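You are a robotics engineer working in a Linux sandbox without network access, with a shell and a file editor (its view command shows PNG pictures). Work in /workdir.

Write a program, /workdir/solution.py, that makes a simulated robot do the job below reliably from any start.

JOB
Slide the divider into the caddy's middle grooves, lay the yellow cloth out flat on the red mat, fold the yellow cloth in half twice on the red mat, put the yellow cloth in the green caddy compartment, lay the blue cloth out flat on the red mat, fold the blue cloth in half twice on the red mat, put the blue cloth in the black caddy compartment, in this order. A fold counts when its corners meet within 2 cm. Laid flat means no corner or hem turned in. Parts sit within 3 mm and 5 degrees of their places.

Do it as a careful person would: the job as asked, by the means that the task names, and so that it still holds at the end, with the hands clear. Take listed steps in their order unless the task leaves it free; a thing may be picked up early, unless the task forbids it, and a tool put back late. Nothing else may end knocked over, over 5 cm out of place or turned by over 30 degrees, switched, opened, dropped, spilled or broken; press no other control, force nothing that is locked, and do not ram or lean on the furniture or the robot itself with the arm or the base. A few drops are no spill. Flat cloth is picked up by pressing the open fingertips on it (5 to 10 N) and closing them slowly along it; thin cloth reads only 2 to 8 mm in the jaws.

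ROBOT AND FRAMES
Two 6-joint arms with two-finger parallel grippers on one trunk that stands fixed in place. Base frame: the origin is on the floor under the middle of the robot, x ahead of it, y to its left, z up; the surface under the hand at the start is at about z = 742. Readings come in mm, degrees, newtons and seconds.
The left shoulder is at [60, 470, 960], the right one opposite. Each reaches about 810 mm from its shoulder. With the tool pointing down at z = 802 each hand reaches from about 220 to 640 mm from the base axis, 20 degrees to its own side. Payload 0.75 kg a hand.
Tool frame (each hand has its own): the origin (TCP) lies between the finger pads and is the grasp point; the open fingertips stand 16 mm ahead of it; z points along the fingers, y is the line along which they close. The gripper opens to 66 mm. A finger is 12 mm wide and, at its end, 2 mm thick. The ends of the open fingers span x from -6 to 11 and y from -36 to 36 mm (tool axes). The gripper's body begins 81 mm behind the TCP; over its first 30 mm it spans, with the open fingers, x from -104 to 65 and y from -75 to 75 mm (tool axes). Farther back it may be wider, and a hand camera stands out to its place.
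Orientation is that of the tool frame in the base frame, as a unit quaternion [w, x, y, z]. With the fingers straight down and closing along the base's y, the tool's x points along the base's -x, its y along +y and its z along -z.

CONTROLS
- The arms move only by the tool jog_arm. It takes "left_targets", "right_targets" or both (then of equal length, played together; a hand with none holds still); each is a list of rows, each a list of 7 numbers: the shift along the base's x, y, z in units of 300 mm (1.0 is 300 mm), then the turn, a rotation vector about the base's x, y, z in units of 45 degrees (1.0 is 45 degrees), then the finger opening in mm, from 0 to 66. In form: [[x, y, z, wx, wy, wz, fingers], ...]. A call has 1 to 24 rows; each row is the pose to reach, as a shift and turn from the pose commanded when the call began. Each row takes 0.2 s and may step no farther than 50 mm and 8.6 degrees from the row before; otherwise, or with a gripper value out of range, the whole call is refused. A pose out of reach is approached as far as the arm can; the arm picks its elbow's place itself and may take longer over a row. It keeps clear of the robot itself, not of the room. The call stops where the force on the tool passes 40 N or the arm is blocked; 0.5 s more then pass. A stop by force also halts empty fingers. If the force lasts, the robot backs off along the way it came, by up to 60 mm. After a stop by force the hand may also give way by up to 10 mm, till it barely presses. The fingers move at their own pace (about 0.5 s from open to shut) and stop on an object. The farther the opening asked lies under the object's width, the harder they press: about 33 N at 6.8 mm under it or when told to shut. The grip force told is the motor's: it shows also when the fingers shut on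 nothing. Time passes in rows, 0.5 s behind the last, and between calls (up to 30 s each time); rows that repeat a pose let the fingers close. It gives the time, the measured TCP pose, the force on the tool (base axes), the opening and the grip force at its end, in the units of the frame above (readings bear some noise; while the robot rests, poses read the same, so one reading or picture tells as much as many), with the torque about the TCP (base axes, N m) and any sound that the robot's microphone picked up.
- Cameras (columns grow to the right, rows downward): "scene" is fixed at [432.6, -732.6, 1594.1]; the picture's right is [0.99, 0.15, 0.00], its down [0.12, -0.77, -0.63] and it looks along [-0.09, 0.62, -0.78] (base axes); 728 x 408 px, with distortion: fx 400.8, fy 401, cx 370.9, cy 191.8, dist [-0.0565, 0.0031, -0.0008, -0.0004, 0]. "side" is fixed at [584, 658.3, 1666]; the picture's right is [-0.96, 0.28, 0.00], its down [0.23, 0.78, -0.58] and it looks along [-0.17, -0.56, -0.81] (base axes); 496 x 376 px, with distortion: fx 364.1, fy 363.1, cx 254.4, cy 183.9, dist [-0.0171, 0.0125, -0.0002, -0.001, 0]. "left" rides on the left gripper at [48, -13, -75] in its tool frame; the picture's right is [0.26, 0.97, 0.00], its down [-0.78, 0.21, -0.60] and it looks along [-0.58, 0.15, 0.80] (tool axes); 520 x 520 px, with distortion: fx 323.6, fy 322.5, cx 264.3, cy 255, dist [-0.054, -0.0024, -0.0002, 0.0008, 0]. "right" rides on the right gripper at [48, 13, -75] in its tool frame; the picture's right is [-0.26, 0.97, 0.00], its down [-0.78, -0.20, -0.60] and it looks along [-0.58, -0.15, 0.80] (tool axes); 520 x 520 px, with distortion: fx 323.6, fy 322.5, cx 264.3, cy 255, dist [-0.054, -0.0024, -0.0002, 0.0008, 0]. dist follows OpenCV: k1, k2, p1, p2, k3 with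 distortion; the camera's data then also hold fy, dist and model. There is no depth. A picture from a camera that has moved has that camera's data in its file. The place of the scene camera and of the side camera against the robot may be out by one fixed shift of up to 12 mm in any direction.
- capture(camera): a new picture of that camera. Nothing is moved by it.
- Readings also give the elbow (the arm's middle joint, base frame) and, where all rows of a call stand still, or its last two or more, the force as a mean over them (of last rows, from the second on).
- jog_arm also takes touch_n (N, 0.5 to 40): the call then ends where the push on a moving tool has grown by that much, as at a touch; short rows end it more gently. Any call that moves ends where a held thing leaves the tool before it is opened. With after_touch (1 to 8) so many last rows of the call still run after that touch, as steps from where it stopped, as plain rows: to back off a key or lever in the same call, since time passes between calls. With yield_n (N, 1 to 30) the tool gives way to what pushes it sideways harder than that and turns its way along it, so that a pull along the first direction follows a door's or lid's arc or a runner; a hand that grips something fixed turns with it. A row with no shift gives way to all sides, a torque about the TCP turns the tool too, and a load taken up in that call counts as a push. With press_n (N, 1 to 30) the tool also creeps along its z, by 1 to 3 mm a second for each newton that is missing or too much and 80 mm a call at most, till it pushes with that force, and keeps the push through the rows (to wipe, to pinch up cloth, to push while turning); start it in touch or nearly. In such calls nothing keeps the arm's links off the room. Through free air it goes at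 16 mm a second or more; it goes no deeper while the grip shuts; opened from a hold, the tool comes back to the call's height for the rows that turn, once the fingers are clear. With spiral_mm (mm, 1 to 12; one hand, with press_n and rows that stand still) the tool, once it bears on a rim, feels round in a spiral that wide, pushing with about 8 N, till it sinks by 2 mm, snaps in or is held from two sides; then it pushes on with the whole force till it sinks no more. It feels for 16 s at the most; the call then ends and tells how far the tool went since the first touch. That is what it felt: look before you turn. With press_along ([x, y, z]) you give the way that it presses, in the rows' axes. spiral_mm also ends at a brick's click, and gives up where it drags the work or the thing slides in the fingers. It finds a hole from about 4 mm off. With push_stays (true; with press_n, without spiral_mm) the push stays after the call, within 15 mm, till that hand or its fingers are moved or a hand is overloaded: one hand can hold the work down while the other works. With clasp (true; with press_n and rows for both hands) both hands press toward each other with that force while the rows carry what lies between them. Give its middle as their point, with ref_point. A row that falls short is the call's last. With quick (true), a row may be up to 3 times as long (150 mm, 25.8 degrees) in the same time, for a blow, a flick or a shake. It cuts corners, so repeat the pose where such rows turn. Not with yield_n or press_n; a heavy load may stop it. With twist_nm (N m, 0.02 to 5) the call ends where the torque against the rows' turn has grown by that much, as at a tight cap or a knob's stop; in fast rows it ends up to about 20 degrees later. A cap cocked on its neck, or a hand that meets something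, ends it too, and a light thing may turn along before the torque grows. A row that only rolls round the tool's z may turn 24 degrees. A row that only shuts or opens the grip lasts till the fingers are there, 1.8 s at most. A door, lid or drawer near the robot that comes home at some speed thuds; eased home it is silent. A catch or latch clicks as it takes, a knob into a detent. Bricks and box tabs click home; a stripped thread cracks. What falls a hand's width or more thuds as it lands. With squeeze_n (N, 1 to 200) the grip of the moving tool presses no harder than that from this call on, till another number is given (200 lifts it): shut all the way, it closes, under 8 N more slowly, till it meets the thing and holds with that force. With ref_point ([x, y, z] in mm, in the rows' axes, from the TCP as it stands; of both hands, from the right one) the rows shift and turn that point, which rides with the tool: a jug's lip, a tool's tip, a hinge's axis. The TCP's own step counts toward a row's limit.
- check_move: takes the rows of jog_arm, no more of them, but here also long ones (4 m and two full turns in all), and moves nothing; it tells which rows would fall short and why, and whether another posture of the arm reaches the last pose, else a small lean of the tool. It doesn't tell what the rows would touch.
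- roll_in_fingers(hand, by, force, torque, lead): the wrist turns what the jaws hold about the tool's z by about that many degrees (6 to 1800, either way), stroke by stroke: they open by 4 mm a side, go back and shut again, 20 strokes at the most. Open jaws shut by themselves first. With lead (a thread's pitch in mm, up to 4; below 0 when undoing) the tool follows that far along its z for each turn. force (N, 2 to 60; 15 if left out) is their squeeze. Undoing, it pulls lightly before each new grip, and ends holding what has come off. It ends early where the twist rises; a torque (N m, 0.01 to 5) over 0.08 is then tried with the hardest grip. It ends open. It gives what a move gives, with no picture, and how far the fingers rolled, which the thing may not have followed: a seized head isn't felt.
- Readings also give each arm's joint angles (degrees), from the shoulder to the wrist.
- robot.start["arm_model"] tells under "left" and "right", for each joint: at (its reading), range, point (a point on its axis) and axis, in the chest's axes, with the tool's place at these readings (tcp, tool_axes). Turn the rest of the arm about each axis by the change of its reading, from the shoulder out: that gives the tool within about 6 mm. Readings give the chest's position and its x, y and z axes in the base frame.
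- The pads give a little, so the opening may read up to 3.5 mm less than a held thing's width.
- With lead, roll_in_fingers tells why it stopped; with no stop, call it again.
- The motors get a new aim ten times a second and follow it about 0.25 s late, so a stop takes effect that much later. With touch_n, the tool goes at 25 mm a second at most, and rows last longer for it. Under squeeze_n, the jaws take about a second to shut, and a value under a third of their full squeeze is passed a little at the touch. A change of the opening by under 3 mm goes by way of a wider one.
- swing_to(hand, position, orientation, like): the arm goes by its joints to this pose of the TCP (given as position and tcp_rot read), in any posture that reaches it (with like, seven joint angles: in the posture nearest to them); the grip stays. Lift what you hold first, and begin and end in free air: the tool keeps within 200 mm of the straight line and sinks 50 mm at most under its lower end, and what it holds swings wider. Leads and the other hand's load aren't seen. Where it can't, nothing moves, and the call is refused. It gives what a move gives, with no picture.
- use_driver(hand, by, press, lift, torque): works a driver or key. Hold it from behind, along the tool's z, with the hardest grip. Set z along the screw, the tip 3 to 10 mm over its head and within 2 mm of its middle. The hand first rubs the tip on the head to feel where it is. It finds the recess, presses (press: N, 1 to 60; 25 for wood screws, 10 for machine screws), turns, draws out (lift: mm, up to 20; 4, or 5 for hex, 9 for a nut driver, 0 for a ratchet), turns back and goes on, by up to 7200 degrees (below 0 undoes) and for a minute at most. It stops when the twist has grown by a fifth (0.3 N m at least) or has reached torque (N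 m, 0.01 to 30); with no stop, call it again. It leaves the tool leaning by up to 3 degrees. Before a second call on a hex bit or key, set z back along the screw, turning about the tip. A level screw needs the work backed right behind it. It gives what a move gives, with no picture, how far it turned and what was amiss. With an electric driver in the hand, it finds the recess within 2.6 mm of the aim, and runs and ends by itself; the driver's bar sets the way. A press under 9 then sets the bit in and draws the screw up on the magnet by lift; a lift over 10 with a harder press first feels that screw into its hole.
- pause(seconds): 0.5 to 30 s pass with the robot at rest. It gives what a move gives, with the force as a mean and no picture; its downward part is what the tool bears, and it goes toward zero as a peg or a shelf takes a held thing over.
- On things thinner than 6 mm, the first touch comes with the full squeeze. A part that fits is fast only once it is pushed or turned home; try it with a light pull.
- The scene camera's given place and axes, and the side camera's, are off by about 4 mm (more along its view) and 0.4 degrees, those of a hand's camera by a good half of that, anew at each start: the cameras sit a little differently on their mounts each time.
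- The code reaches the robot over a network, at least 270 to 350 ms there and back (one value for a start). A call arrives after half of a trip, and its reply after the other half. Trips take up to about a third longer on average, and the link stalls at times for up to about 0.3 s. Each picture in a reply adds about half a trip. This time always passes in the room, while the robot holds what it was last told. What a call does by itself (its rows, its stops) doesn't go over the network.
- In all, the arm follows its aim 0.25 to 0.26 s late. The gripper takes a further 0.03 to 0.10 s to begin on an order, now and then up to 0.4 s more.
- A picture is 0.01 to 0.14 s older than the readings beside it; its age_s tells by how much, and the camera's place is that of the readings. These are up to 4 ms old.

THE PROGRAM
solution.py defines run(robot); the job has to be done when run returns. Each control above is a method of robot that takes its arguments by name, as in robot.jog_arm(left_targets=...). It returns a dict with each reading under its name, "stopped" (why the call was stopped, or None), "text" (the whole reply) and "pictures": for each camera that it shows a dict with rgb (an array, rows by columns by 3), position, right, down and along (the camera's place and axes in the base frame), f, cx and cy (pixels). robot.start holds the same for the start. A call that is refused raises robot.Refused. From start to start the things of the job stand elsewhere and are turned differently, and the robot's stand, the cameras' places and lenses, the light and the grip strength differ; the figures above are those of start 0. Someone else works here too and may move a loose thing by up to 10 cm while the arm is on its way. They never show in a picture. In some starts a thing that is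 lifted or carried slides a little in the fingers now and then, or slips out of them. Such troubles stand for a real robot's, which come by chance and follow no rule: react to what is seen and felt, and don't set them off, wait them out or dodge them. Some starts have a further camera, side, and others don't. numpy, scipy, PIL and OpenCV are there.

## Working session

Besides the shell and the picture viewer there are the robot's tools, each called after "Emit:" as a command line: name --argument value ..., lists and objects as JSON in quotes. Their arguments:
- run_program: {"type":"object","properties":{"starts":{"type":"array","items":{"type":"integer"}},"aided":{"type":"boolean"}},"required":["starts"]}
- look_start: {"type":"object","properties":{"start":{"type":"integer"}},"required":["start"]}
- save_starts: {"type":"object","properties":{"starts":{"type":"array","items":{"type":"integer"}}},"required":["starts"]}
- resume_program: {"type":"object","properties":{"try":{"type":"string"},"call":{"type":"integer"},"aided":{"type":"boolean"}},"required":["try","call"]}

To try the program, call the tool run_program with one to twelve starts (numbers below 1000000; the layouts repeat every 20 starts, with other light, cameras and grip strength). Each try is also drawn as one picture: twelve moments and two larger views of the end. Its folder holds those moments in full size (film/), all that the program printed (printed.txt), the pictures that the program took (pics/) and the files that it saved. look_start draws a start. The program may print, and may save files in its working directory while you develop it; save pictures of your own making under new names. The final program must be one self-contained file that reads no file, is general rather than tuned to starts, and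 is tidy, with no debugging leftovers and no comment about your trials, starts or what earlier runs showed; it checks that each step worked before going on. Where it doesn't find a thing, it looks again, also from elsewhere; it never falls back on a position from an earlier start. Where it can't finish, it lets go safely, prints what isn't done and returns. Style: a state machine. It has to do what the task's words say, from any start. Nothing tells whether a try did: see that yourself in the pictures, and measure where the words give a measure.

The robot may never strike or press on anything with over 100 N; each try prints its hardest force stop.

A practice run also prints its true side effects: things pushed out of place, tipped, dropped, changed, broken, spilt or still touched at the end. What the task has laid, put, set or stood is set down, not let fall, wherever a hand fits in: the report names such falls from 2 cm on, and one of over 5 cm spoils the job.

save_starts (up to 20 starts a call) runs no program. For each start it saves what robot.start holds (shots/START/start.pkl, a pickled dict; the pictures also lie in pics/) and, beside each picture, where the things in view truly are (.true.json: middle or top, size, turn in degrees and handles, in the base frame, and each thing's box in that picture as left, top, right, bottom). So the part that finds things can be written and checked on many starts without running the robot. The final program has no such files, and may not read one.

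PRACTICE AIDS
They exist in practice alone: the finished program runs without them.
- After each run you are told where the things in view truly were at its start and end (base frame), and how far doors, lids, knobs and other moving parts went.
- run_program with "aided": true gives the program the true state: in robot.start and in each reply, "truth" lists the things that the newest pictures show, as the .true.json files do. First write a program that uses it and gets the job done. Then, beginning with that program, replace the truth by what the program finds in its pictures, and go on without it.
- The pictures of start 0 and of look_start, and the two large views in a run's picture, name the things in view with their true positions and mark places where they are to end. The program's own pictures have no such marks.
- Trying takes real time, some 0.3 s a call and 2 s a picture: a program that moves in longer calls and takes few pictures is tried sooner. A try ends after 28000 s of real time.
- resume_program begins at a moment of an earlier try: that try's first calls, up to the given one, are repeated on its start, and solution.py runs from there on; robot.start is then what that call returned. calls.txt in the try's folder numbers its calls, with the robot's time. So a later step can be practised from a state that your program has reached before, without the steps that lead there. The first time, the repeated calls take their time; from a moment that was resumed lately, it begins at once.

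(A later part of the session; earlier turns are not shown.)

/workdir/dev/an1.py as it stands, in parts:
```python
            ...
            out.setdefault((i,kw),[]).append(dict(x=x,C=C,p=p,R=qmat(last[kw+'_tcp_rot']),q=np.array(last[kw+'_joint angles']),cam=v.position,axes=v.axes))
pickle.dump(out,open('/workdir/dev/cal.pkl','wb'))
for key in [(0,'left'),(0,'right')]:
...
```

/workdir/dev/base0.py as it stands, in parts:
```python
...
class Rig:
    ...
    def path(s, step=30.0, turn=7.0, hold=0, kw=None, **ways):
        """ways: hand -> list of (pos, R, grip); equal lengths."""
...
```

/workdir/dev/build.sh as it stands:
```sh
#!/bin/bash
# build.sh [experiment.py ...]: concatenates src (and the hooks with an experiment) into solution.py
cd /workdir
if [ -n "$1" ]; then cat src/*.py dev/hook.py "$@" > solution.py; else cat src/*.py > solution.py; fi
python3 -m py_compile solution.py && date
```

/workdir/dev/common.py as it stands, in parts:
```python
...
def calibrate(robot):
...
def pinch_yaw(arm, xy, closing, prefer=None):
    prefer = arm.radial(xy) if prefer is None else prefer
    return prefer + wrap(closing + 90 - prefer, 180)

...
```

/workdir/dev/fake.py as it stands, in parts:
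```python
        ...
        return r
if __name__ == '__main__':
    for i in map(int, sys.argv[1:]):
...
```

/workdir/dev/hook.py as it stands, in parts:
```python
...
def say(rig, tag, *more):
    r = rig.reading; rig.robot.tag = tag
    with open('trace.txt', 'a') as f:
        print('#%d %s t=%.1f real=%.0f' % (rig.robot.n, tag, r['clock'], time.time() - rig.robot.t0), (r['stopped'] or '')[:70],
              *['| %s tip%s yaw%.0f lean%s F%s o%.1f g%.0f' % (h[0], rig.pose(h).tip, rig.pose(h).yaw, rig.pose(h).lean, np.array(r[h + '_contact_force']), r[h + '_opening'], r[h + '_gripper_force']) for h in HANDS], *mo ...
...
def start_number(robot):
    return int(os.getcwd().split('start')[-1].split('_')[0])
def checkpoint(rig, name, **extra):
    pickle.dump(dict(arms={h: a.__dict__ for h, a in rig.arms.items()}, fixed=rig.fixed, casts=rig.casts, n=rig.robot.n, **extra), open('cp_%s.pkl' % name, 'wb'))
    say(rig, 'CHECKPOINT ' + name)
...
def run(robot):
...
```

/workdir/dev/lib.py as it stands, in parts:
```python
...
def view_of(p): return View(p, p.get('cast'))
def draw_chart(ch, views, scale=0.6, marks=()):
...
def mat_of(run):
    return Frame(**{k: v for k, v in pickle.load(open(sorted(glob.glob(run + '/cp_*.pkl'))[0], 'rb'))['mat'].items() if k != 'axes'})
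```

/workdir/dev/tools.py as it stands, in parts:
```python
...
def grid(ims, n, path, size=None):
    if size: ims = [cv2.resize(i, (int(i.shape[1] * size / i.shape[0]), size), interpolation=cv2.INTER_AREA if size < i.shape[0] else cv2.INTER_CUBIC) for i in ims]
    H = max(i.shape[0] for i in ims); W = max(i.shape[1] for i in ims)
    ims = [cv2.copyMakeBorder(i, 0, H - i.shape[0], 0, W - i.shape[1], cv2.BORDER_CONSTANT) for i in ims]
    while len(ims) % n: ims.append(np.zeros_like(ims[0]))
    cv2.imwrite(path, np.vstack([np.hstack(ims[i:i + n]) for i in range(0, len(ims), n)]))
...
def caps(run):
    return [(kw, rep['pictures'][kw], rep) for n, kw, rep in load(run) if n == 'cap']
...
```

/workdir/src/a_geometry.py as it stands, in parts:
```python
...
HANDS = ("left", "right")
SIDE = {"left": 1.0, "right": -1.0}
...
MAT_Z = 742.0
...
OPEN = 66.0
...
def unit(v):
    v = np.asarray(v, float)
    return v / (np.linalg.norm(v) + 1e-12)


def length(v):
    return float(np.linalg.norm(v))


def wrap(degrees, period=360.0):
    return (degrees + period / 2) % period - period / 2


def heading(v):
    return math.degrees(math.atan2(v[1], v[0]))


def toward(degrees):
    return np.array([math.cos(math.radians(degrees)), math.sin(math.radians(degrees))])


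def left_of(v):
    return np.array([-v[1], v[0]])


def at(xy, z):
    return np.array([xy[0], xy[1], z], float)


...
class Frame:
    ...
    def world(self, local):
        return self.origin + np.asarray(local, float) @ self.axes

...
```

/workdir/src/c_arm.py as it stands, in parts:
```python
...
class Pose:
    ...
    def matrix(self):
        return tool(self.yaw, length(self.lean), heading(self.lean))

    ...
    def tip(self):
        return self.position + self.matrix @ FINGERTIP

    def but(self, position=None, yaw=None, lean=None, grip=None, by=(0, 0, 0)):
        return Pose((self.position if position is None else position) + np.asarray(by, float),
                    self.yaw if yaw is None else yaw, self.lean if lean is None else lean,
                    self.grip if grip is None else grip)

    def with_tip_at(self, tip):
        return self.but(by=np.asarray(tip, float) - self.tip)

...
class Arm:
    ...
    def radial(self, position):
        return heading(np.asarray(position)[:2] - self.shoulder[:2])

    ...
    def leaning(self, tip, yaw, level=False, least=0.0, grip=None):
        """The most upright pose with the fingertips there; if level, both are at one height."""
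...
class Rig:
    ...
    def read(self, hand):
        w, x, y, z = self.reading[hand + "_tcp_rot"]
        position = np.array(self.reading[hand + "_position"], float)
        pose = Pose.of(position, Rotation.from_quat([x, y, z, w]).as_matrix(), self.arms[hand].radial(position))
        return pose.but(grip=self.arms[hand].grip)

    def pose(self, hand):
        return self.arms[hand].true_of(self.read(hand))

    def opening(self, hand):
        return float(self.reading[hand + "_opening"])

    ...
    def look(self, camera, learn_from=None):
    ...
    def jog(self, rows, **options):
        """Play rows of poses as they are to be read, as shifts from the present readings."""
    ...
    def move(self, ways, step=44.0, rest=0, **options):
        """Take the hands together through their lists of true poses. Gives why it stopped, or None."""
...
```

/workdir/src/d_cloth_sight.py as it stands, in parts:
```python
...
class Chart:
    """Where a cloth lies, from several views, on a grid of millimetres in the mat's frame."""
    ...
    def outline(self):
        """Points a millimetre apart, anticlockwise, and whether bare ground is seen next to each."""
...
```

View /workdir/pics/o.png

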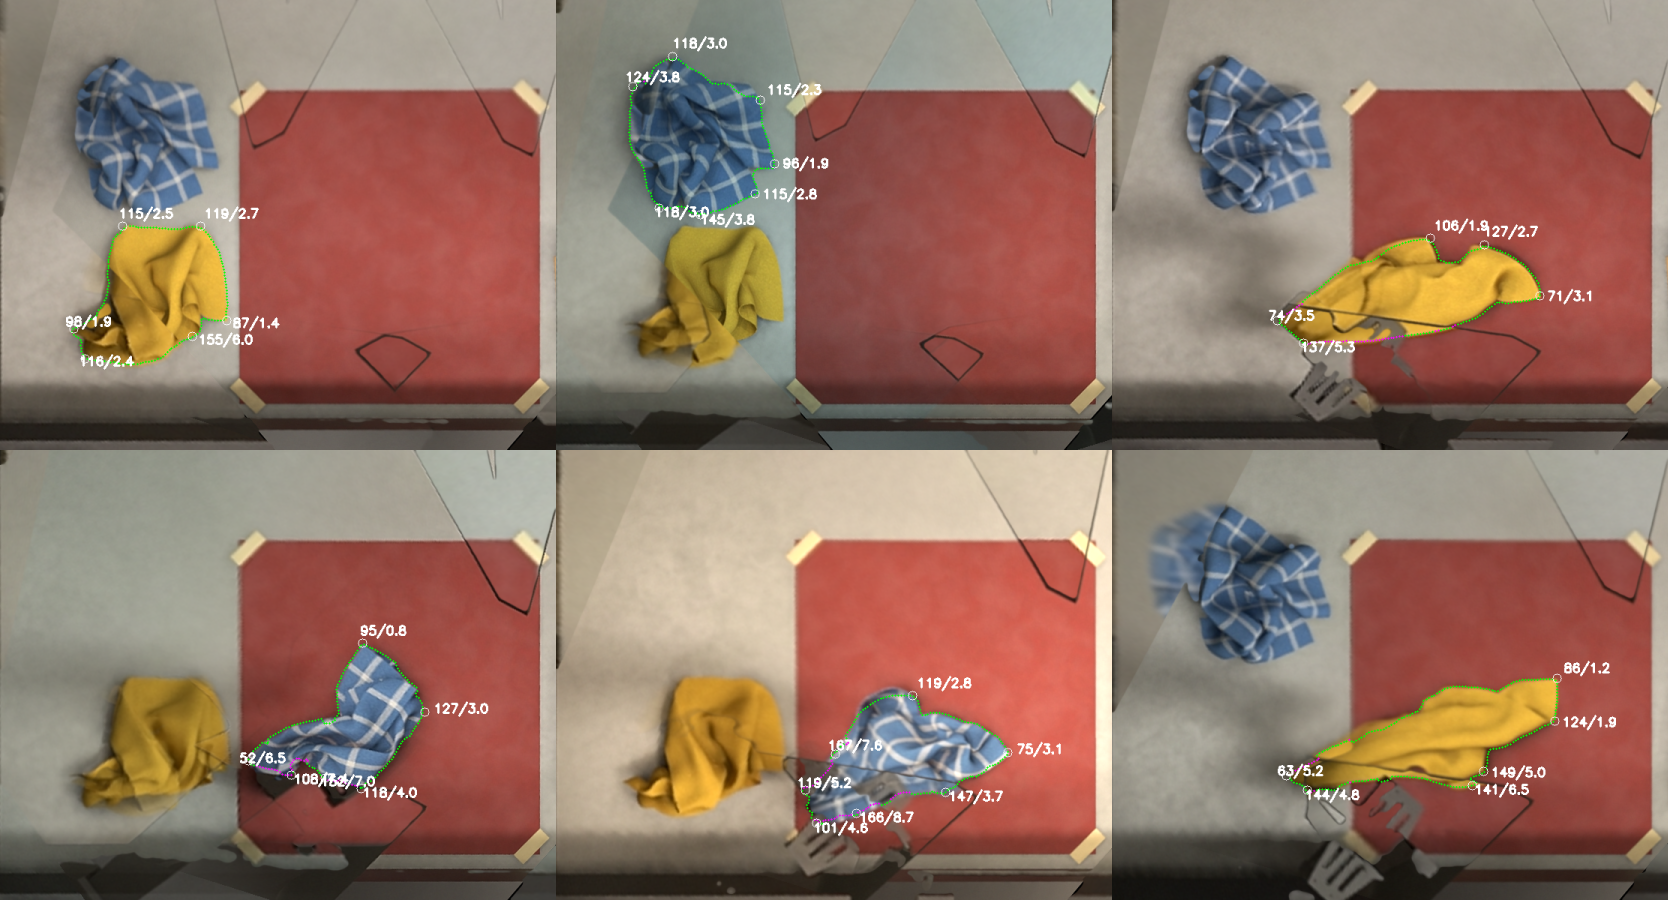

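```bash
cd /workdir; cat > dev/cloth1.py <<'E'

def over_mat(rig, mat, hand, x=0, y=160, z=1080):
    s = SIDE[hand]
    return rig.arms[hand].leaning(at(mat.world([x, y * s]), z - 16), mat.yaw - 90 * s, grip=OPEN)

def survey(rig, mat, colour, poses, tag, fixed=False):
    rig.move(poses); say(rig, tag)
    views = [rig.look(h, mat) for h in poses] + ([rig.look(c) for c in rig.fixed] if fixed else [])
    return views

def corner_pinch(arm, corner, share, op, turn_by=0.0, margin=10):
    outer = corner.tip + corner.inward * min(margin / math.sin(math.radians(min(corner.angle, 170) / 2)), 24)
    closing = heading(corner.edges[0]) + share * corner.angle
    xy = outer + toward(closing) * op / 2
    yaw = pinch_yaw(arm, xy, closing, arm.radial(xy) - np.clip(turn_by / 2, -70, 70))
    return arm.leaning(at(xy, MAT_Z + 1), yaw, level=True, grip=op)

def refine(rig, mat, colour, views, corners):
    views = views + [rig.look(h) for h in corners]
    found = Chart(mat, colour, views).corners()
    out = {}
    for h, c in corners.items():
        best = min(found, key=lambda f: length(f.tip - c.tip))
        out[h] = best if length(best.tip - c.tip) < 25 else c
    return out

def pinch(rig, poses, force, style, tag):
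    rig.move({h: p.but(by=[0, 0, 22]) for h, p in poses.items()}, step=36)
    miss = {h: (p.tip - rig.pose(h).tip) * [1, 1, 0] for h, p in poses.items()}
    rig.move({h: p.but(by=[0, 0, 2] + 0.7 * miss[h]) for h, p in poses.items()}, step=12); say(rig, tag + ' down', *[p.tip for p in poses.values()])
    rig.jog({h: [rig.read(h)] * 4 for h in poses}, press_n=force); say(rig, tag + ' pressed')
    for h in poses: rig.look(h)
    rows = {}
    for h in poses:
        now = rig.read(h)
        ops = [now.grip] * 2 + list(np.linspace(now.grip, 0, 11)[1:])
        if style == 2: ops = [now.grip, now.grip, 0, 0]
        rows[h] = [now.but(grip=float(o), by=now.matrix[:, 0] * (0.6 * (k % 2) if style == 1 else 0)) for k, o in enumerate(ops)]
    rig.jog(rows, press_n=force, **({'squeeze_n': 40} if style == 2 else {})); say(rig, tag + ' closed')
    spots = {h: rig.pose(h) for h in poses}
    rig.move({h: p.but(by=[0, 0, 35], grip=0) for h, p in poses.items()}, step=20); say(rig, tag + ' lifted')
    for h in poses: rig.look(h)
    print(tag, *['%s %.1f' % (h[0], rig.opening(h)) for h in poses], end='; ')
    return {h: p for h, p in spots.items() if rig.opening(h) > 0.6}

def get(rig, mat, colour, views, corners, shares, V, tag, turn_by=0.0):
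    poses = {h: corner_pinch(rig.arms[h], c, shares[h], V['op'], turn_by) for h, c in corners.items()}
    if None in poses.values(): say(rig, 'unreachable', poses); return {}
    rig.move({h: rig.arms[h].leaning(p.tip + [0, 0, 125], p.yaw, grip=p.grip) for h, p in poses.items()}); say(rig, tag + ' hover')
    corners = refine(rig, mat, colour, views, corners)
    poses = {h: corner_pinch(rig.arms[h], c, shares[h], V['op'], turn_by) or poses[h] for h, c in corners.items()}
    return pinch(rig, poses, V['force'], V['style'], tag)

def chord_way(rig, held, stations, span):
    first = held['left'].tip[:2] - held['right'].tip[:2]
    ways = {h: [] for h in HANDS}
    for centre, z, head in stations:
        for h in HANDS:
            ways[h].append(rig.arms[h].leaning(at(centre + SIDE[h] * span / 2 * toward(head), z), held[h].yaw + wrap(head - heading(first)), grip=0))
    return ways

def two_hand_lay(rig, mat, held, span, drop, x_end, way, tag):
    a, b = held['left'].tip[:2], held['right'].tip[:2]
    centre, head = (a + b) / 2, heading(a - b); goal = mat.yaw + 90
    travel = drop + (70 if way < 0 else 40)
    spot = lambda f: mat.world([x_end - way * travel * (1 - f), 0])
    top = MAT_Z + drop + 35
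    st = [(centre, MAT_Z + 120, head), ((centre + spot(0)) / 2, top, head + wrap(goal - head) * 0.7), (spot(0), top, goal)]
    rig.move(chord_way(rig, held, st, span), step=40, rest=2); say(rig, tag + ' hanging')
    for c in rig.fixed: rig.look(c)
    st = [(spot(f), MAT_Z + z, goal) for f, z in ((0.2, drop * 0.88), (0.55, drop * 0.45), (0.85, 35), (1, 10))]
    rig.move(chord_way(rig, held, st, span), step=32); say(rig, tag + ' laid')

def release(rig, hands, V, tag):
    if V['spread']:
        rig.jog({h: [rig.read(h)] * 4 + [rig.read(h).but(grip=V['op'] * k / 4) for k in range(1, 5)] for h in hands}, press_n=3)
    else:
        rig.move({h: rig.pose(h).with_tip_at(at(rig.pose(h).tip, MAT_Z + 5)).but(grip=0) for h in hands})
        rig.jog({h: [rig.read(h).but(grip=OPEN)] * 2 for h in hands})
    say(rig, tag + ' opened')
    for h in hands: rig.look(h)
    rig.move({h: rig.pose(h).but(by=[0, 0, 90], grip=OPEN) for h in hands}); say(rig, tag + ' left')
    for h in hands: rig.look(h)

def best_pair(chart):
    points, free = chart.outline()
    cs = [c for c in chart.corners() if c.doubt < 5]
    best = None
    for a in cs:
        for b in cs:
            if a is b: continue
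            i, j = (np.linalg.norm(points - c.tip, axis=1).argmin() for c in (a, b))
            part = np.roll(points, -i, axis=0)[:(j - i) % len(points) + 1]
            d = length(b.tip - a.tip)
            if not 170 < d < 330: continue
            bow = np.abs((part - a.tip) @ left_of(unit(b.tip - a.tip))).max()
            cost = a.doubt + b.doubt + bow / 8 - d / 100
            if best is None or cost < best[0]: best = (cost, a, b)
    return best
E
cat > dev/e6.py <<'E'

def experiment(robot):
    k = start_number(robot) % 12
    colour = 'yellow' if k % 2 == 0 else 'blue'
    V = dict(op=[66, 54, 44][k // 2 % 3], force=[6, 9][k // 6], style=[1, 2][(k // 2 + k // 6) % 2], spread=k // 2 % 2)
    rig, mat = calibrate(robot)
    L, R = rig.arms['left'], rig.arms['right']
    say(rig, 'variant', colour, V); print(colour, *V.values(), end=': ')
    checkpoint(rig, 'start', mat=mat.__dict__)
    for attempt in range(3):
        views = survey(rig, mat, colour, {'left': over_mat(rig, mat, 'left', -70 if colour == 'yellow' else 110, 340, 1040)}, 'S heap%d' % attempt, True)
        corner = min(Chart(mat, colour, views).corners(), key=lambda c: c.doubt)
        share = [0, 0.5, 1][(attempt + k // 4) % 3]
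        S, E = mat.world([40, -110]), mat.world([-100, 230 if colour == 'yellow' else 170])
        turn_by = wrap(heading(S - E) - heading(corner.inward))
        held = get(rig, mat, colour, views, {'left': corner}, {'left': share}, V, 'A%g' % share, turn_by)
        if held: break
    else: return
    yaw = held['left'].yaw + turn_by; xy = held['left'].tip[:2]
    if abs(yaw - L.radial(E)) > 165: yaw = L.radial(E) + np.clip(yaw - L.radial(E), -165, 165)
    top = 1170 if colour == 'yellow' else 1120
    y0 = held['left'].yaw; rel = lambda p, f: L.radial(p) + (1 - f) * (y0 - L.radial(xy)) + f * (yaw - L.radial(E))
    way = [L.leaning(at(xy, 1000), rel(xy, 0.4), grip=0), L.leaning(at((xy + S) / 2, top), rel((xy + S) / 2, 0.8), grip=0), L.leaning(at(S, top), rel(S, 1), grip=0)]
    way += [L.leaning(at(S + (E - S) * f, z), rel(S + (E - S) * f, 1), grip=0) for f, z in ((0.1, top - 70), (0.45, 940), (0.78, 810), (0.93, 762), (1, 750))]
    rig.move({'right': over_mat(rig, mat, 'right', -30, 330)})
    rig.move({'left': way}, step=38); say(rig, 'laid1')
    held = {'left': rig.pose('left').but(yaw=yaw)}
    for attempt in range(3):
        views = survey(rig, mat, colour, {'right': over_mat(rig, mat, 'right', 0, 90)}, 'S tail%d' % attempt, True)
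        corner = min(Chart(mat, colour, views).corners(), key=lambda c: c.doubt - length(c.tip - held['left'].tip[:2]) / 25)
        share = [0.5, 1, 0][(attempt + k // 4) % 3]
        got = get(rig, mat, colour, views, {'right': corner}, {'right': share}, V, 'C%g' % share)
        if got: break
    else: return
    held.update(got)
    span = length(held['left'].tip[:2] - held['right'].tip[:2]) - 15
    two_hand_lay(rig, mat, held, span, 240 if colour == 'yellow' else 210, -120, -1, 'L1')
    release(rig, HANDS, V, 'L1')
    for n in range(2):
        views = survey(rig, mat, colour, {h: over_mat(rig, mat, h) for h in HANDS}, 'S after%d' % n)
        checkpoint(rig, 'after%d' % n, mat=mat.__dict__)
        chart = Chart(mat, colour, views); print('area', chart.area // 1000, end=' ')
        pair = best_pair(chart)
        if pair is None or n == 1: return
        _, a, b = pair
        way = -1 if a.tip[1] > b.tip[1] else 1
        corners = {'left': a, 'right': b} if way < 0 else {'left': b, 'right': a}
        turn_by = wrap(mat.yaw + 90 - heading(corners['left'].tip - corners['right'].tip))
        shares = {h: min((0, 0.5, 1), key=lambda s: abs(toward(heading(c.edges[0]) + s * c.angle) @ toward(rig.arms[h].radial(c.tip)))) for h, c in corners.items()}
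        held = get(rig, mat, colour, views, corners, shares, V, 'P%g/%g' % tuple(shares.values()), turn_by)
        if len(held) < 2: return
        span = length(held['left'].tip[:2] - held['right'].tip[:2]) - V['op'] * 0.6
        side = length(a.tip - b.tip)
        two_hand_lay(rig, mat, held, span, side - 20, -120 if way < 0 else 150, way, 'L2')
        release(rig, HANDS, V, 'L2')
E
dev/build.sh dev/common.py dev/cloth1.py dev/e6.py && python3 dev/fake.py 0 1 2>&1 | tail; cat /tmp/fake_start0/trace.txt | cut -c1-200 | tail -30
```

```text
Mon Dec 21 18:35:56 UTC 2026
yellow 66 6 1 0: A0 l 1.3; 0 #45 unreachable t=38.3 real=6  | l tip[351.8 267.5 749.8] yaw-35 lean[0. 0.] F[-0.1 -1.   0.3] o1.3 g0 | r tip[ 453.7  -51.7 1063.9] yaw90 lean[15.1 1
blue 66 6 1 0: A0 l 1.3; 1 #46 unreachable t=43.9 real=6  | l tip[294.5 181.7 749.7] yaw-25 lean[0.1 0. ] F[ 0.3 -0.4 -0.7] o1.3 g0 | r tip[ 395.  -79. 1064.] yaw90 lean[5.2 6.1
#17 calibrated t=10.7 real=2  | l tip[ 340.4  240.  1065.9] yaw-62 lean[-0.2  0.3] F[-0.1 -1.   0.3] o66.0 g0 | r tip[ 343.3 -163.2 1064.1] yaw62 lean[-0.1  0.1] F[-0.7  0.7  0.1] o66.0 g0 [453.2  38.
#17 variant t=10.7 real=2  | l tip[ 340.4  240.  1065.9] yaw-62 lean[-0.2  0.3] F[-0.1 -1.   0.3] o66.0 g0 | r tip[ 343.3 -163.2 1064.1] yaw62 lean[-0.1  0.1] F[-0.7  0.7  0.1] o66.0 g0 yellow {'op': 
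#17 CHECKPOINT start t=10.7 real=2  | l tip[ 340.4  240.  1065.9] yaw-62 lean[-0.2  0.3] F[-0.1 -1.   0.3] o66.0 g0 | r tip[ 343.3 -163.2 1064.1] yaw62 lean[-0.1  0.1] F[-0.7  0.7  0.1] o66.0 g0
#18 S heap0 t=12.3 real=2  | l tip[ 381.9  378.  1023.9] yaw-90 lean[0.  0.1] F[-0.1 -1.   0.3] o66.0 g0 | r tip[ 343.3 -163.2 1064.1] yaw62 lean[-0.1  0.1] F[-0.7  0.7  0.1] o66.0 g0
#22 A0 hover t=14.2 real=2  | l tip[442.3 404.  868. ] yaw-120 lean[0. 0.] F[-0.1 -1.   0.3] o66.0 g0 | r tip[ 343.3 -163.2 1064.1] yaw62 lean[-0.1  0.1] F[-0.7  0.7  0.1] o66.0 g0
#25 A0 down t=16.9 real=3  | l tip[443.8 405.4 745. ] yaw-119 lean[0. 0.] F[-0.1 -1.   0.3] o66.0 g0 | r tip[ 343.3 -163.2 1064.1] yaw62 lean[-0.1  0.1] F[-0.7  0.7  0.1] o66.0 g0 [444.  405.4 743. ]
#26 A0 pressed t=18.5 real=3  | l tip[443.8 405.4 745. ] yaw-119 lean[0. 0.] F[-0.1 -1.   0.3] o66.0 g0 | r tip[ 343.3 -163.2 1064.1] yaw62 lean[-0.1  0.1] F[-0.7  0.7  0.1] o66.0 g0
#28 A0 closed t=21.8 real=3  | l tip[444.1 405.9 745. ] yaw-119 lean[0. 0.] F[-0.1 -1.   0.3] o1.3 g0 | r tip[ 343.3 -163.2 1064.1] yaw62 lean[-0.1  0.1] F[-0.7  0.7  0.1] o66.0 g0
#29 A0 lifted t=23.0 real=3  | l tip[443.3 405.4 778. ] yaw-119 lean[0. 0.] F[-0.1 -1.   0.3] o1.3 g0 | r tip[ 343.3 -163.2 1064.1] yaw62 lean[-0.1  0.1] F[-0.7  0.7  0.1] o66.0 g0
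#33 laid1 t=34.1 real=4  | l tip[351.8 267.5 749.8] yaw-35 lean[0. 0.] F[-0.1 -1.   0.3] o1.3 g0 | r tip[ 424.3 -292.1 1064. ] yaw90 lean[ 0. -0.] F[-0.7  0.7  0.1] o66.0 g0
#34 S tail0 t=36.2 real=4  | l tip[351.8 267.5 749.8] yaw-35 lean[0. 0.] F[-0.1 -1.   0.3] o1.3 g0 | r tip[ 453.7  -51.7 1063.9] yaw90 lean[15.1 16. ] F[-0.7  0.7  0.1] o66.0 g0
#37 unreachable t=36.2 real=4  | l tip[351.8 267.5 749.8] yaw-35 lean[0. 0.] F[-0.1 -1.   0.3] o1.3 g0 | r tip[ 453.7  -51.7 1063.9] yaw90 lean[15.1 16. ] F[-0.7  0.7  0.1] o66.0 g0 {'right': None}
#38 S tail1 t=37.2 real=4  | l tip[351.8 267.5 749.8] yaw-35 lean[0. 0.] F[-0.1 -1.   0.3] o1.3 g0 | r tip[ 453.7  -51.7 1063.9] yaw90 lean[15.1 16. ] F[-0.7  0.7  0.1] o66.0 g0
#41 unreachable t=37.2 real=5  | l tip[351.8 267.5 749.8] yaw-35 lean[0. 0.] F[-0.1 -1.   0.3] o1.3 g0 | r tip[ 453.7  -51.7 1063.9] yaw90 lean[15.1 16. ] F[-0.7  0.7  0.1] o66.0 g0 {'right': None}
#42 S tail2 t=38.3 real=5  | l tip[351.8 267.5 749.8] yaw-35 lean[0. 0.] F[-0.1 -1.   0.3] o1.3 g0 | r tip[ 453.7  -51.7 1063.9] yaw90 lean[15.1 16. ] F[-0.7  0.7  0.1] o66.0 g0
#45 unreachable t=38.3 real=6  | l tip[351.8 267.5 749.8] yaw-35 lean[0. 0.] F[-0.1 -1.   0.3] o1.3 g0 | r tip[ 453.7  -51.7 1063.9] yaw90 lean[15.1 16. ] F[-0.7  0.7  0.1] o66.0 g0 {'right': None}
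```

Emit:
run_program --starts '[0,1,2,3,4,5,6,7,8,9,10,11]' --aided true

```text
start 0: the program ran to its end; ended at 142 s after 87 calls; force stops 0; side effects: none; picture: runs/007_start0/film.png
truly, at the start (base frame, mm): divider middle [337.0, -197.0, 770.0], turned 7.0 degrees; yellow cloth middle [369.0, 370.0, 761.0]; red mat top [450.0, 50.0, 742.0], turned -90.0 degrees; green caddy compartment top [347.0, -355.0, 747.0], turned -90.0 degrees; blue cloth middle [588.0, 385.0, 757.0]; black caddy compartment top [563.0, -355.0, 747.0], turned -90.0 degrees; slotted rest middle [337.0, -197.0, 749.0], turned 7.0 degrees; wooden caddy middle [455.0, -355.0, 761.0], turned -90.0 degrees
truly, at the end (base frame, mm): divider middle [337.0, -197.0, 770.0], turned 7.0 degrees; yellow cloth middle [522.0, 60.0, 753.0]; red mat top [450.0, 50.0, 742.0], turned -90.0 degrees; green caddy compartment top [347.0, -355.0, 747.0], turned -90.0 degrees; blue cloth middle [588.0, 385.0, 757.0]; black caddy compartment top [563.0, -355.0, 747.0], turned -90.0 degrees; slotted rest middle [337.0, -197.0, 749.0], turned 7.0 degrees; wooden caddy middle [455.0, -355.0, 761.0], turned -90.0 degrees
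yellow 66 6 1 0: A0 l 2.0; C0.5 r 2.3; area 43 P0.5/0.5 l 2.1 r 1.4; area 36

start 1: the program ran to its end; ended at 132 s after 86 calls; force stops 0; side effects: none; picture: runs/007_start1/film.png
truly, at the start (base frame, mm): divider middle [334.0, -242.0, 770.0], turned 2.0 degrees; yellow cloth middle [319.0, 320.0, 761.0]; red mat top [400.0, 0.0, 742.0], turned -90.0 degrees; green caddy compartment top [297.0, -405.0, 747.0], turned -90.0 degrees; blue cloth middle [538.0, 335.0, 757.0]; black caddy compartment top [513.0, -405.0, 747.0], turned -90.0 degrees; slotted rest middle [334.0, -242.0, 749.0], turned 2.0 degrees
truly, at the end (base frame, mm): divider middle [334.0, -242.0, 770.0], turned 2.0 degrees; yellow cloth middle [319.0, 320.0, 761.0]; red mat top [400.0, 0.0, 742.0], turned -90.0 degrees; green caddy compartment top [297.0, -405.0, 747.0], turned -90.0 degrees; blue cloth middle [465.0, 17.0, 753.0]; black caddy compartment top [513.0, -405.0, 747.0], turned -90.0 degrees; slotted rest middle [334.0, -242.0, 749.0], turned 2.0 degrees; wooden caddy middle [405.0, -405.0, 761.0], turned -90.0 degrees
blue 66 6 1 0: A0 l 3.0; C0.5 r 2.3; area 36 P0/0 l 2.4 r 2.0; area 39

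start 2: the program ran to its end; ended at 107 s after 71 calls; force stops 2, the hardest at 52 N; side effects: buffing cloth is still touched; picture: runs/007_start2/film.png
truly, at the start (base frame, mm): divider middle [328.0, -244.0, 770.0], turned 5.0 degrees; yellow cloth middle [319.0, 320.0, 761.0]; red mat top [400.0, 0.0, 742.0], turned -90.0 degrees; green caddy compartment top [297.0, -405.0, 747.0], turned -90.0 degrees; blue cloth middle [538.0, 335.0, 757.0]; black caddy compartment top [513.0, -405.0, 747.0], turned -90.0 degrees; slotted rest middle [328.0, -244.0, 749.0], turned 5.0 degrees; wooden caddy middle [405.0, -405.0, 761.0], turned -90.0 degrees
truly, at the end (base frame, mm): divider middle [328.0, -244.0, 770.0], turned 5.0 degrees; yellow cloth middle [317.0, -12.0, 748.0]; red mat top [400.0, 0.0, 742.0], turned -90.0 degrees; green caddy compartment top [297.0, -405.0, 747.0], turned -90.0 degrees; blue cloth middle [538.0, 335.0, 757.0]; black caddy compartment top [513.0, -405.0, 747.0], turned -90.0 degrees; slotted rest middle [328.0, -244.0, 749.0], turned 5.0 degrees; wooden caddy middle [405.0, -405.0, 761.0], turned -90.0 degrees
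yellow 54 6 2 1: A0 l 1.9; C0.5 r 2.7; area 41 P1/0 l 8.1 r 0.0;

start 3: the program ran to its end; ended at 125 s after 84 calls; force stops 0; side effects: none; picture: runs/007_start3/film.png
truly, at the start (base frame, mm): divider middle [308.0, -247.0, 770.0], turned -6.0 degrees; yellow cloth middle [319.0, 320.0, 761.0]; red mat top [400.0, 0.0, 742.0], turned -90.0 degrees; green caddy compartment top [297.0, -405.0, 747.0], turned -90.0 degrees; blue cloth middle [538.0, 335.0, 757.0]; black caddy compartment top [513.0, -405.0, 747.0], turned -90.0 degrees; slotted rest middle [308.0, -247.0, 749.0], turned -6.0 degrees; wooden caddy middle [405.0, -405.0, 761.0], turned -90.0 degrees
truly, at the end (base frame, mm): divider middle [308.0, -247.0, 770.0], turned -6.0 degrees; yellow cloth middle [319.0, 320.0, 761.0]; red mat top [400.0, 0.0, 742.0], turned -90.0 degrees; green caddy compartment top [297.0, -405.0, 747.0], turned -90.0 degrees; blue cloth middle [432.0, 6.0, 754.0]; black caddy compartment top [513.0, -405.0, 747.0], turned -90.0 degrees; slotted rest middle [308.0, -247.0, 749.0], turned -6.0 degrees; wooden caddy middle [405.0, -405.0, 761.0], turned -90.0 degrees
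blue 54 6 2 1: A0 l 2.0; C0.5 r 1.9; area 33 P0/0 l 2.4 r 2.2; area 49

start 4: the program ran to its end; ended at 58 s after 45 calls; force stops 0; side effects: buffing cloth is still touched; picture: runs/007_start4/film.png
truly, at the start (base frame, mm): divider middle [459.0, -195.0, 770.0], turned 5.0 degrees; yellow cloth middle [369.0, 370.0, 761.0]; red mat top [450.0, 50.0, 742.0], turned -90.0 degrees; green caddy compartment top [347.0, -355.0, 747.0], turned -90.0 degrees; blue cloth middle [588.0, 385.0, 757.0]; black caddy compartment top [563.0, -355.0, 747.0], turned -90.0 degrees; slotted rest middle [459.0, -195.0, 749.0], turned 5.0 degrees; wooden caddy middle [455.0, -355.0, 761.0], turned -90.0 degrees
truly, at the end (base frame, mm): divider middle [459.0, -195.0, 770.0], turned 5.0 degrees; yellow cloth middle [400.0, 170.0, 755.0]; red mat top [450.0, 50.0, 742.0], turned -90.0 degrees; green caddy compartment top [347.0, -355.0, 747.0], turned -90.0 degrees; blue cloth middle [588.0, 385.0, 757.0]; black caddy compartment top [563.0, -355.0, 747.0], turned -90.0 degrees; slotted rest middle [459.0, -195.0, 749.0], turned 5.0 degrees
yellow 44 6 1 0: A0.5 l 1.8;

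start 5: the program ran to its end; ended at 119 s after 73 calls; force stops 0; side effects: dusting cloth is still touched; picture: runs/007_start5/film.png
truly, at the start (base frame, mm): divider middle [311.0, -255.0, 770.0], turned 1.0 degrees; yellow cloth middle [319.0, 320.0, 761.0]; red mat top [400.0, 0.0, 742.0], turned -90.0 degrees; green caddy compartment top [297.0, -405.0, 747.0], turned -90.0 degrees; blue cloth middle [538.0, 335.0, 757.0]; black caddy compartment top [513.0, -405.0, 747.0], turned -90.0 degrees; slotted rest middle [311.0, -255.0, 749.0], turned 1.0 degrees
truly, at the end (base frame, mm): divider middle [311.0, -255.0, 770.0], turned 1.0 degrees; yellow cloth middle [319.0, 320.0, 761.0]; red mat top [400.0, 0.0, 742.0], turned -90.0 degrees; green caddy compartment top [297.0, -405.0, 747.0], turned -90.0 degrees; blue cloth middle [343.0, 24.0, 752.0]; black caddy compartment top [513.0, -405.0, 747.0], turned -90.0 degrees; slotted rest middle [311.0, -255.0, 749.0], turned 1.0 degrees
blue 44 6 1 0: A0.5 l 2.3; C1 r 1.9; area 39 P0.5/0 l 1.8 r 0.0;

start 6: the program ran to its end; ended at 103 s after 71 calls; force stops 0; side effects: none; picture: runs/007_start6/film.png
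truly, at the start (base frame, mm): divider middle [385.0, -253.0, 770.0], turned 9.0 degrees; yellow cloth middle [319.0, 320.0, 761.0]; red mat top [400.0, 0.0, 742.0], turned -90.0 degrees; green caddy compartment top [297.0, -405.0, 747.0], turned -90.0 degrees; blue cloth middle [538.0, 335.0, 757.0]; black caddy compartment top [513.0, -405.0, 747.0], turned -90.0 degrees; slotted rest middle [385.0, -253.0, 749.0], turned 9.0 degrees; wooden caddy middle [405.0, -405.0, 761.0], turned -90.0 degrees
truly, at the end (base frame, mm): divider middle [385.0, -253.0, 770.0], turned 9.0 degrees; yellow cloth middle [310.0, 23.0, 756.0]; red mat top [400.0, 0.0, 742.0], turned -90.0 degrees; green caddy compartment top [297.0, -405.0, 747.0], turned -90.0 degrees; blue cloth middle [538.0, 335.0, 757.0]; black caddy compartment top [513.0, -405.0, 747.0], turned -90.0 degrees; slotted rest middle [385.0, -253.0, 749.0], turned 9.0 degrees; wooden caddy middle [405.0, -405.0, 761.0], turned -90.0 degrees
yellow 66 9 1 1: A0.5 l 3.7; C1 r 1.9; area 22 P0.5/0.5 l 0.0 r 0.0;

start 7: the program ran to its end; ended at 125 s after 85 calls; force stops 0; side effects: none; picture: runs/007_start7/film.png
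truly, at the start (base frame, mm): divider middle [372.0, -252.0, 770.0], turned -2.0 degrees; yellow cloth middle [319.0, 320.0, 761.0]; red mat top [400.0, 0.0, 742.0], turned -90.0 degrees; green caddy compartment top [297.0, -405.0, 747.0], turned -90.0 degrees; blue cloth middle [538.0, 335.0, 757.0]; black caddy compartment top [513.0, -405.0, 747.0], turned -90.0 degrees; slotted rest middle [372.0, -252.0, 749.0], turned -2.0 degrees; wooden caddy middle [405.0, -405.0, 761.0], turned -90.0 degrees
truly, at the end (base frame, mm): divider middle [372.0, -252.0, 770.0], turned -2.0 degrees; yellow cloth middle [319.0, 320.0, 761.0]; red mat top [400.0, 0.0, 742.0], turned -90.0 degrees; green caddy compartment top [297.0, -405.0, 747.0], turned -90.0 degrees; blue cloth middle [355.0, -2.0, 756.0]; black caddy compartment top [513.0, -405.0, 747.0], turned -90.0 degrees; slotted rest middle [372.0, -252.0, 749.0], turned -2.0 degrees; wooden caddy middle [405.0, -405.0, 761.0], turned -90.0 degrees
blue 66 9 1 1: A0.5 l 2.1; C1 r 2.9; area 39 P1/0.5 l 1.8 r 2.4; area 43

start 8: the program ran to its end; ended at 132 s after 86 calls; force stops 0; side effects: none; picture: runs/007_start8/film.png
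truly, at the start (base frame, mm): divider middle [326.0, -246.0, 770.0], turned -8.0 degrees; yellow cloth middle [319.0, 320.0, 761.0]; red mat top [400.0, 0.0, 742.0], turned -90.0 degrees; green caddy compartment top [297.0, -405.0, 747.0], turned -90.0 degrees; blue cloth middle [538.0, 335.0, 757.0]; black caddy compartment top [513.0, -405.0, 747.0], turned -90.0 degrees; slotted rest middle [326.0, -246.0, 749.0], turned -8.0 degrees; wooden caddy middle [405.0, -405.0, 761.0], turned -90.0 degrees
truly, at the end (base frame, mm): divider middle [326.0, -246.0, 770.0], turned -8.0 degrees; yellow cloth middle [343.0, -22.0, 754.0]; red mat top [400.0, 0.0, 742.0], turned -90.0 degrees; green caddy compartment top [297.0, -405.0, 747.0], turned -90.0 degrees; blue cloth middle [538.0, 335.0, 757.0]; black caddy compartment top [513.0, -405.0, 747.0], turned -90.0 degrees; slotted rest middle [326.0, -246.0, 749.0], turned -8.0 degrees; wooden caddy middle [405.0, -405.0, 761.0], turned -90.0 degrees
yellow 54 9 2 0: A1 l 2.7; C0 r 2.1; area 33 P0/1 l 1.8 r 4.1; area 34

start 9: the program ran to its end; ended at 134 s after 86 calls; force stops 0; side effects: none; picture: runs/007_start9/film.png
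truly, at the start (base frame, mm): divider middle [356.0, -261.0, 770.0], turned 1.0 degrees; yellow cloth middle [319.0, 320.0, 761.0]; red mat top [400.0, 0.0, 742.0], turned -90.0 degrees; green caddy compartment top [297.0, -405.0, 747.0], turned -90.0 degrees; blue cloth middle [538.0, 335.0, 757.0]; black caddy compartment top [513.0, -405.0, 747.0], turned -90.0 degrees; slotted rest middle [356.0, -261.0, 749.0], turned 1.0 degrees; wooden caddy middle [405.0, -405.0, 761.0], turned -90.0 degrees
truly, at the end (base frame, mm): divider middle [356.0, -261.0, 770.0], turned 1.0 degrees; yellow cloth middle [319.0, 320.0, 761.0]; red mat top [400.0, 0.0, 742.0], turned -90.0 degrees; green caddy compartment top [297.0, -405.0, 747.0], turned -90.0 degrees; blue cloth middle [474.0, 14.0, 754.0]; black caddy compartment top [513.0, -405.0, 747.0], turned -90.0 degrees; slotted rest middle [356.0, -261.0, 749.0], turned 1.0 degrees; wooden caddy middle [405.0, -405.0, 761.0], turned -90.0 degrees
blue 54 9 2 0: A1 l 3.2; C0 r 2.6; area 32 P0/0 l 2.4 r 2.3; area 35

start 10: the program ran to its end; ended at 155 s after 84 calls; force stops 0; side effects: none; picture: runs/007_start10/film.png
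truly, at the start (base frame, mm): divider middle [356.0, -254.0, 770.0], turned -8.0 degrees; yellow cloth middle [319.0, 320.0, 761.0]; red mat top [400.0, 0.0, 742.0], turned -90.0 degrees; green caddy compartment top [297.0, -405.0, 747.0], turned -90.0 degrees; blue cloth middle [538.0, 335.0, 757.0]; black caddy compartment top [513.0, -405.0, 747.0], turned -90.0 degrees; slotted rest middle [356.0, -254.0, 749.0], turned -8.0 degrees; wooden caddy middle [405.0, -405.0, 761.0], turned -90.0 degrees
truly, at the end (base frame, mm): divider middle [356.0, -254.0, 770.0], turned -8.0 degrees; yellow cloth middle [335.0, 19.0, 748.0]; red mat top [400.0, 0.0, 742.0], turned -90.0 degrees; green caddy compartment top [297.0, -405.0, 747.0], turned -90.0 degrees; blue cloth middle [538.0, 335.0, 757.0]; black caddy compartment top [513.0, -405.0, 747.0], turned -90.0 degrees; slotted rest middle [356.0, -254.0, 749.0], turned -8.0 degrees; wooden caddy middle [405.0, -405.0, 761.0], turned -90.0 degrees
yellow 44 9 1 1: A1 l 2.7; C0 r 1.8; area 39 P0/1 l 2.2 r 4.4; area 37

start 11: the program ran to its end; ended at 134 s after 85 calls; force stops 0; side effects: none; picture: runs/007_start11/film.png
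truly, at the start (base frame, mm): divider middle [333.0, -190.0, 770.0], turned 1.0 degrees; yellow cloth middle [369.0, 370.0, 761.0]; red mat top [450.0, 50.0, 742.0], turned -90.0 degrees; green caddy compartment top [347.0, -355.0, 747.0], turned -90.0 degrees; blue cloth middle [588.0, 385.0, 757.0]; black caddy compartment top [563.0, -355.0, 747.0], turned -90.0 degrees; slotted rest middle [333.0, -190.0, 749.0], turned 1.0 degrees; wooden caddy middle [455.0, -355.0, 761.0], turned -90.0 degrees
truly, at the end (base frame, mm): divider middle [333.0, -190.0, 770.0], turned 1.0 degrees; yellow cloth middle [369.0, 370.0, 761.0]; red mat top [450.0, 50.0, 742.0], turned -90.0 degrees; green caddy compartment top [347.0, -355.0, 747.0], turned -90.0 degrees; blue cloth middle [502.0, 41.0, 749.0]; black caddy compartment top [563.0, -355.0, 747.0], turned -90.0 degrees; slotted rest middle [333.0, -190.0, 749.0], turned 1.0 degrees; wooden caddy middle [455.0, -355.0, 761.0], turned -90.0 degrees
blue 44 9 1 1: A1 l 2.5; C0 r 6.6; area 51 P1/0.5 l 2.2 r 2.5; area 46
```

```bash
cd /workdir
cat > dev/charts.py <<'E'
import sys; sys.path.insert(0,'/workdir/dev')
from lib import *
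def chart_img(run, tag, colour=None, crop=(60,560,0,500), scale=0.62):
    c=caps(run); vs=[view_of(p) for k,p,r in c if r['tag']==tag]
    if not vs: return None
    colour = colour or ('yellow' if "yellow" in open(run+'/trace.txt').read() else 'blue')
    ch=Chart(mat_of(run),colour,vs); im=draw_chart(ch,vs,1.0)
    im=im[crop[0]:crop[1], im.shape[1]-crop[3]:im.shape[1]-crop[2]].copy()
    cv2.putText(im,'%s %s %d'%(run.split('start')[-1],tag,ch.area//1000),(5,24),0,0.8,(255,255,255),2)
    return cv2.resize(im,None,fx=scale,fy=scale,interpolation=cv2.INTER_AREA)
if __name__=='__main__':
    ims=[]
    for k in eval(sys.argv[2]):
        for tag in sys.argv[3].split(','):
            im=chart_img('/workdir/runs/%s_start%d'%(sys.argv[1],k),tag)
            ims.append(im if im is not None else np.zeros((10,10,3),np.uint8))
    grid(ims,int(sys.argv[4]),'/workdir/pics/o.png')
E
python3 dev/charts.py 007 "[0,2,4,6,8,10]" "S tail0,S after0,S after1" 6
```

```text
(no output)
```

View /workdir/pics/o.png

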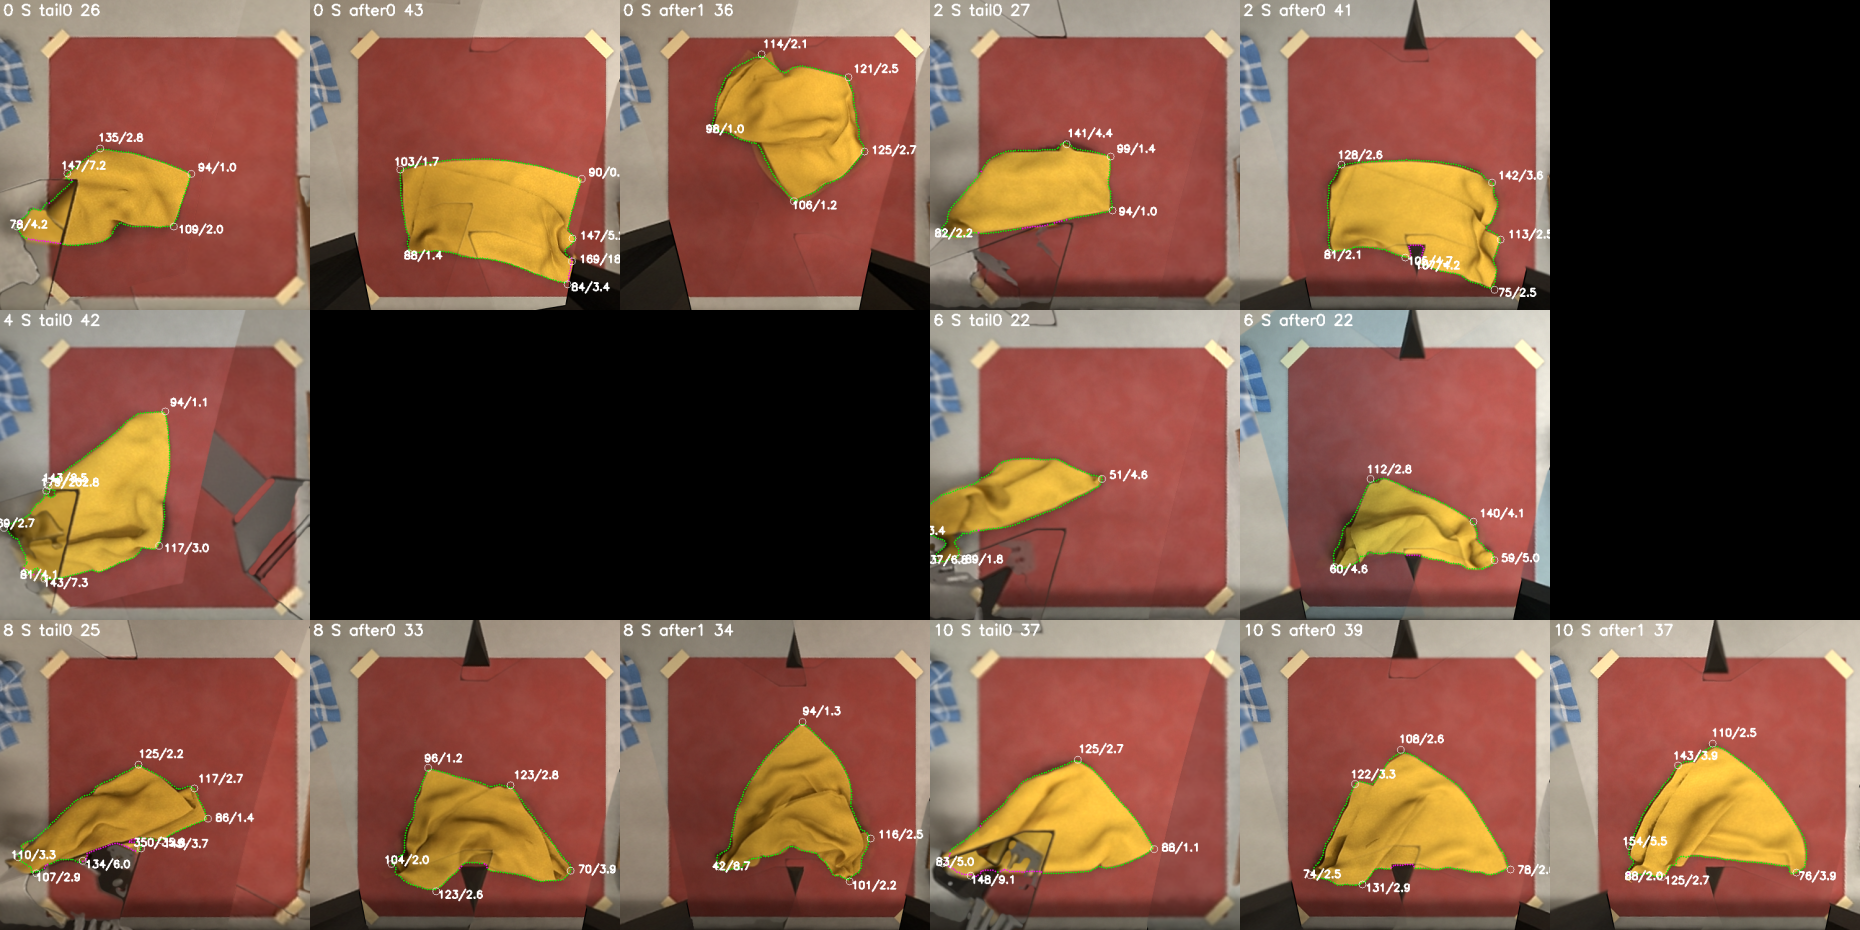

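```bash
cd /workdir; python3 dev/charts.py 007 "[1,3,5,7,9,11]" "S tail0,S after0,S after1" 6
```

```text
(no output)
```

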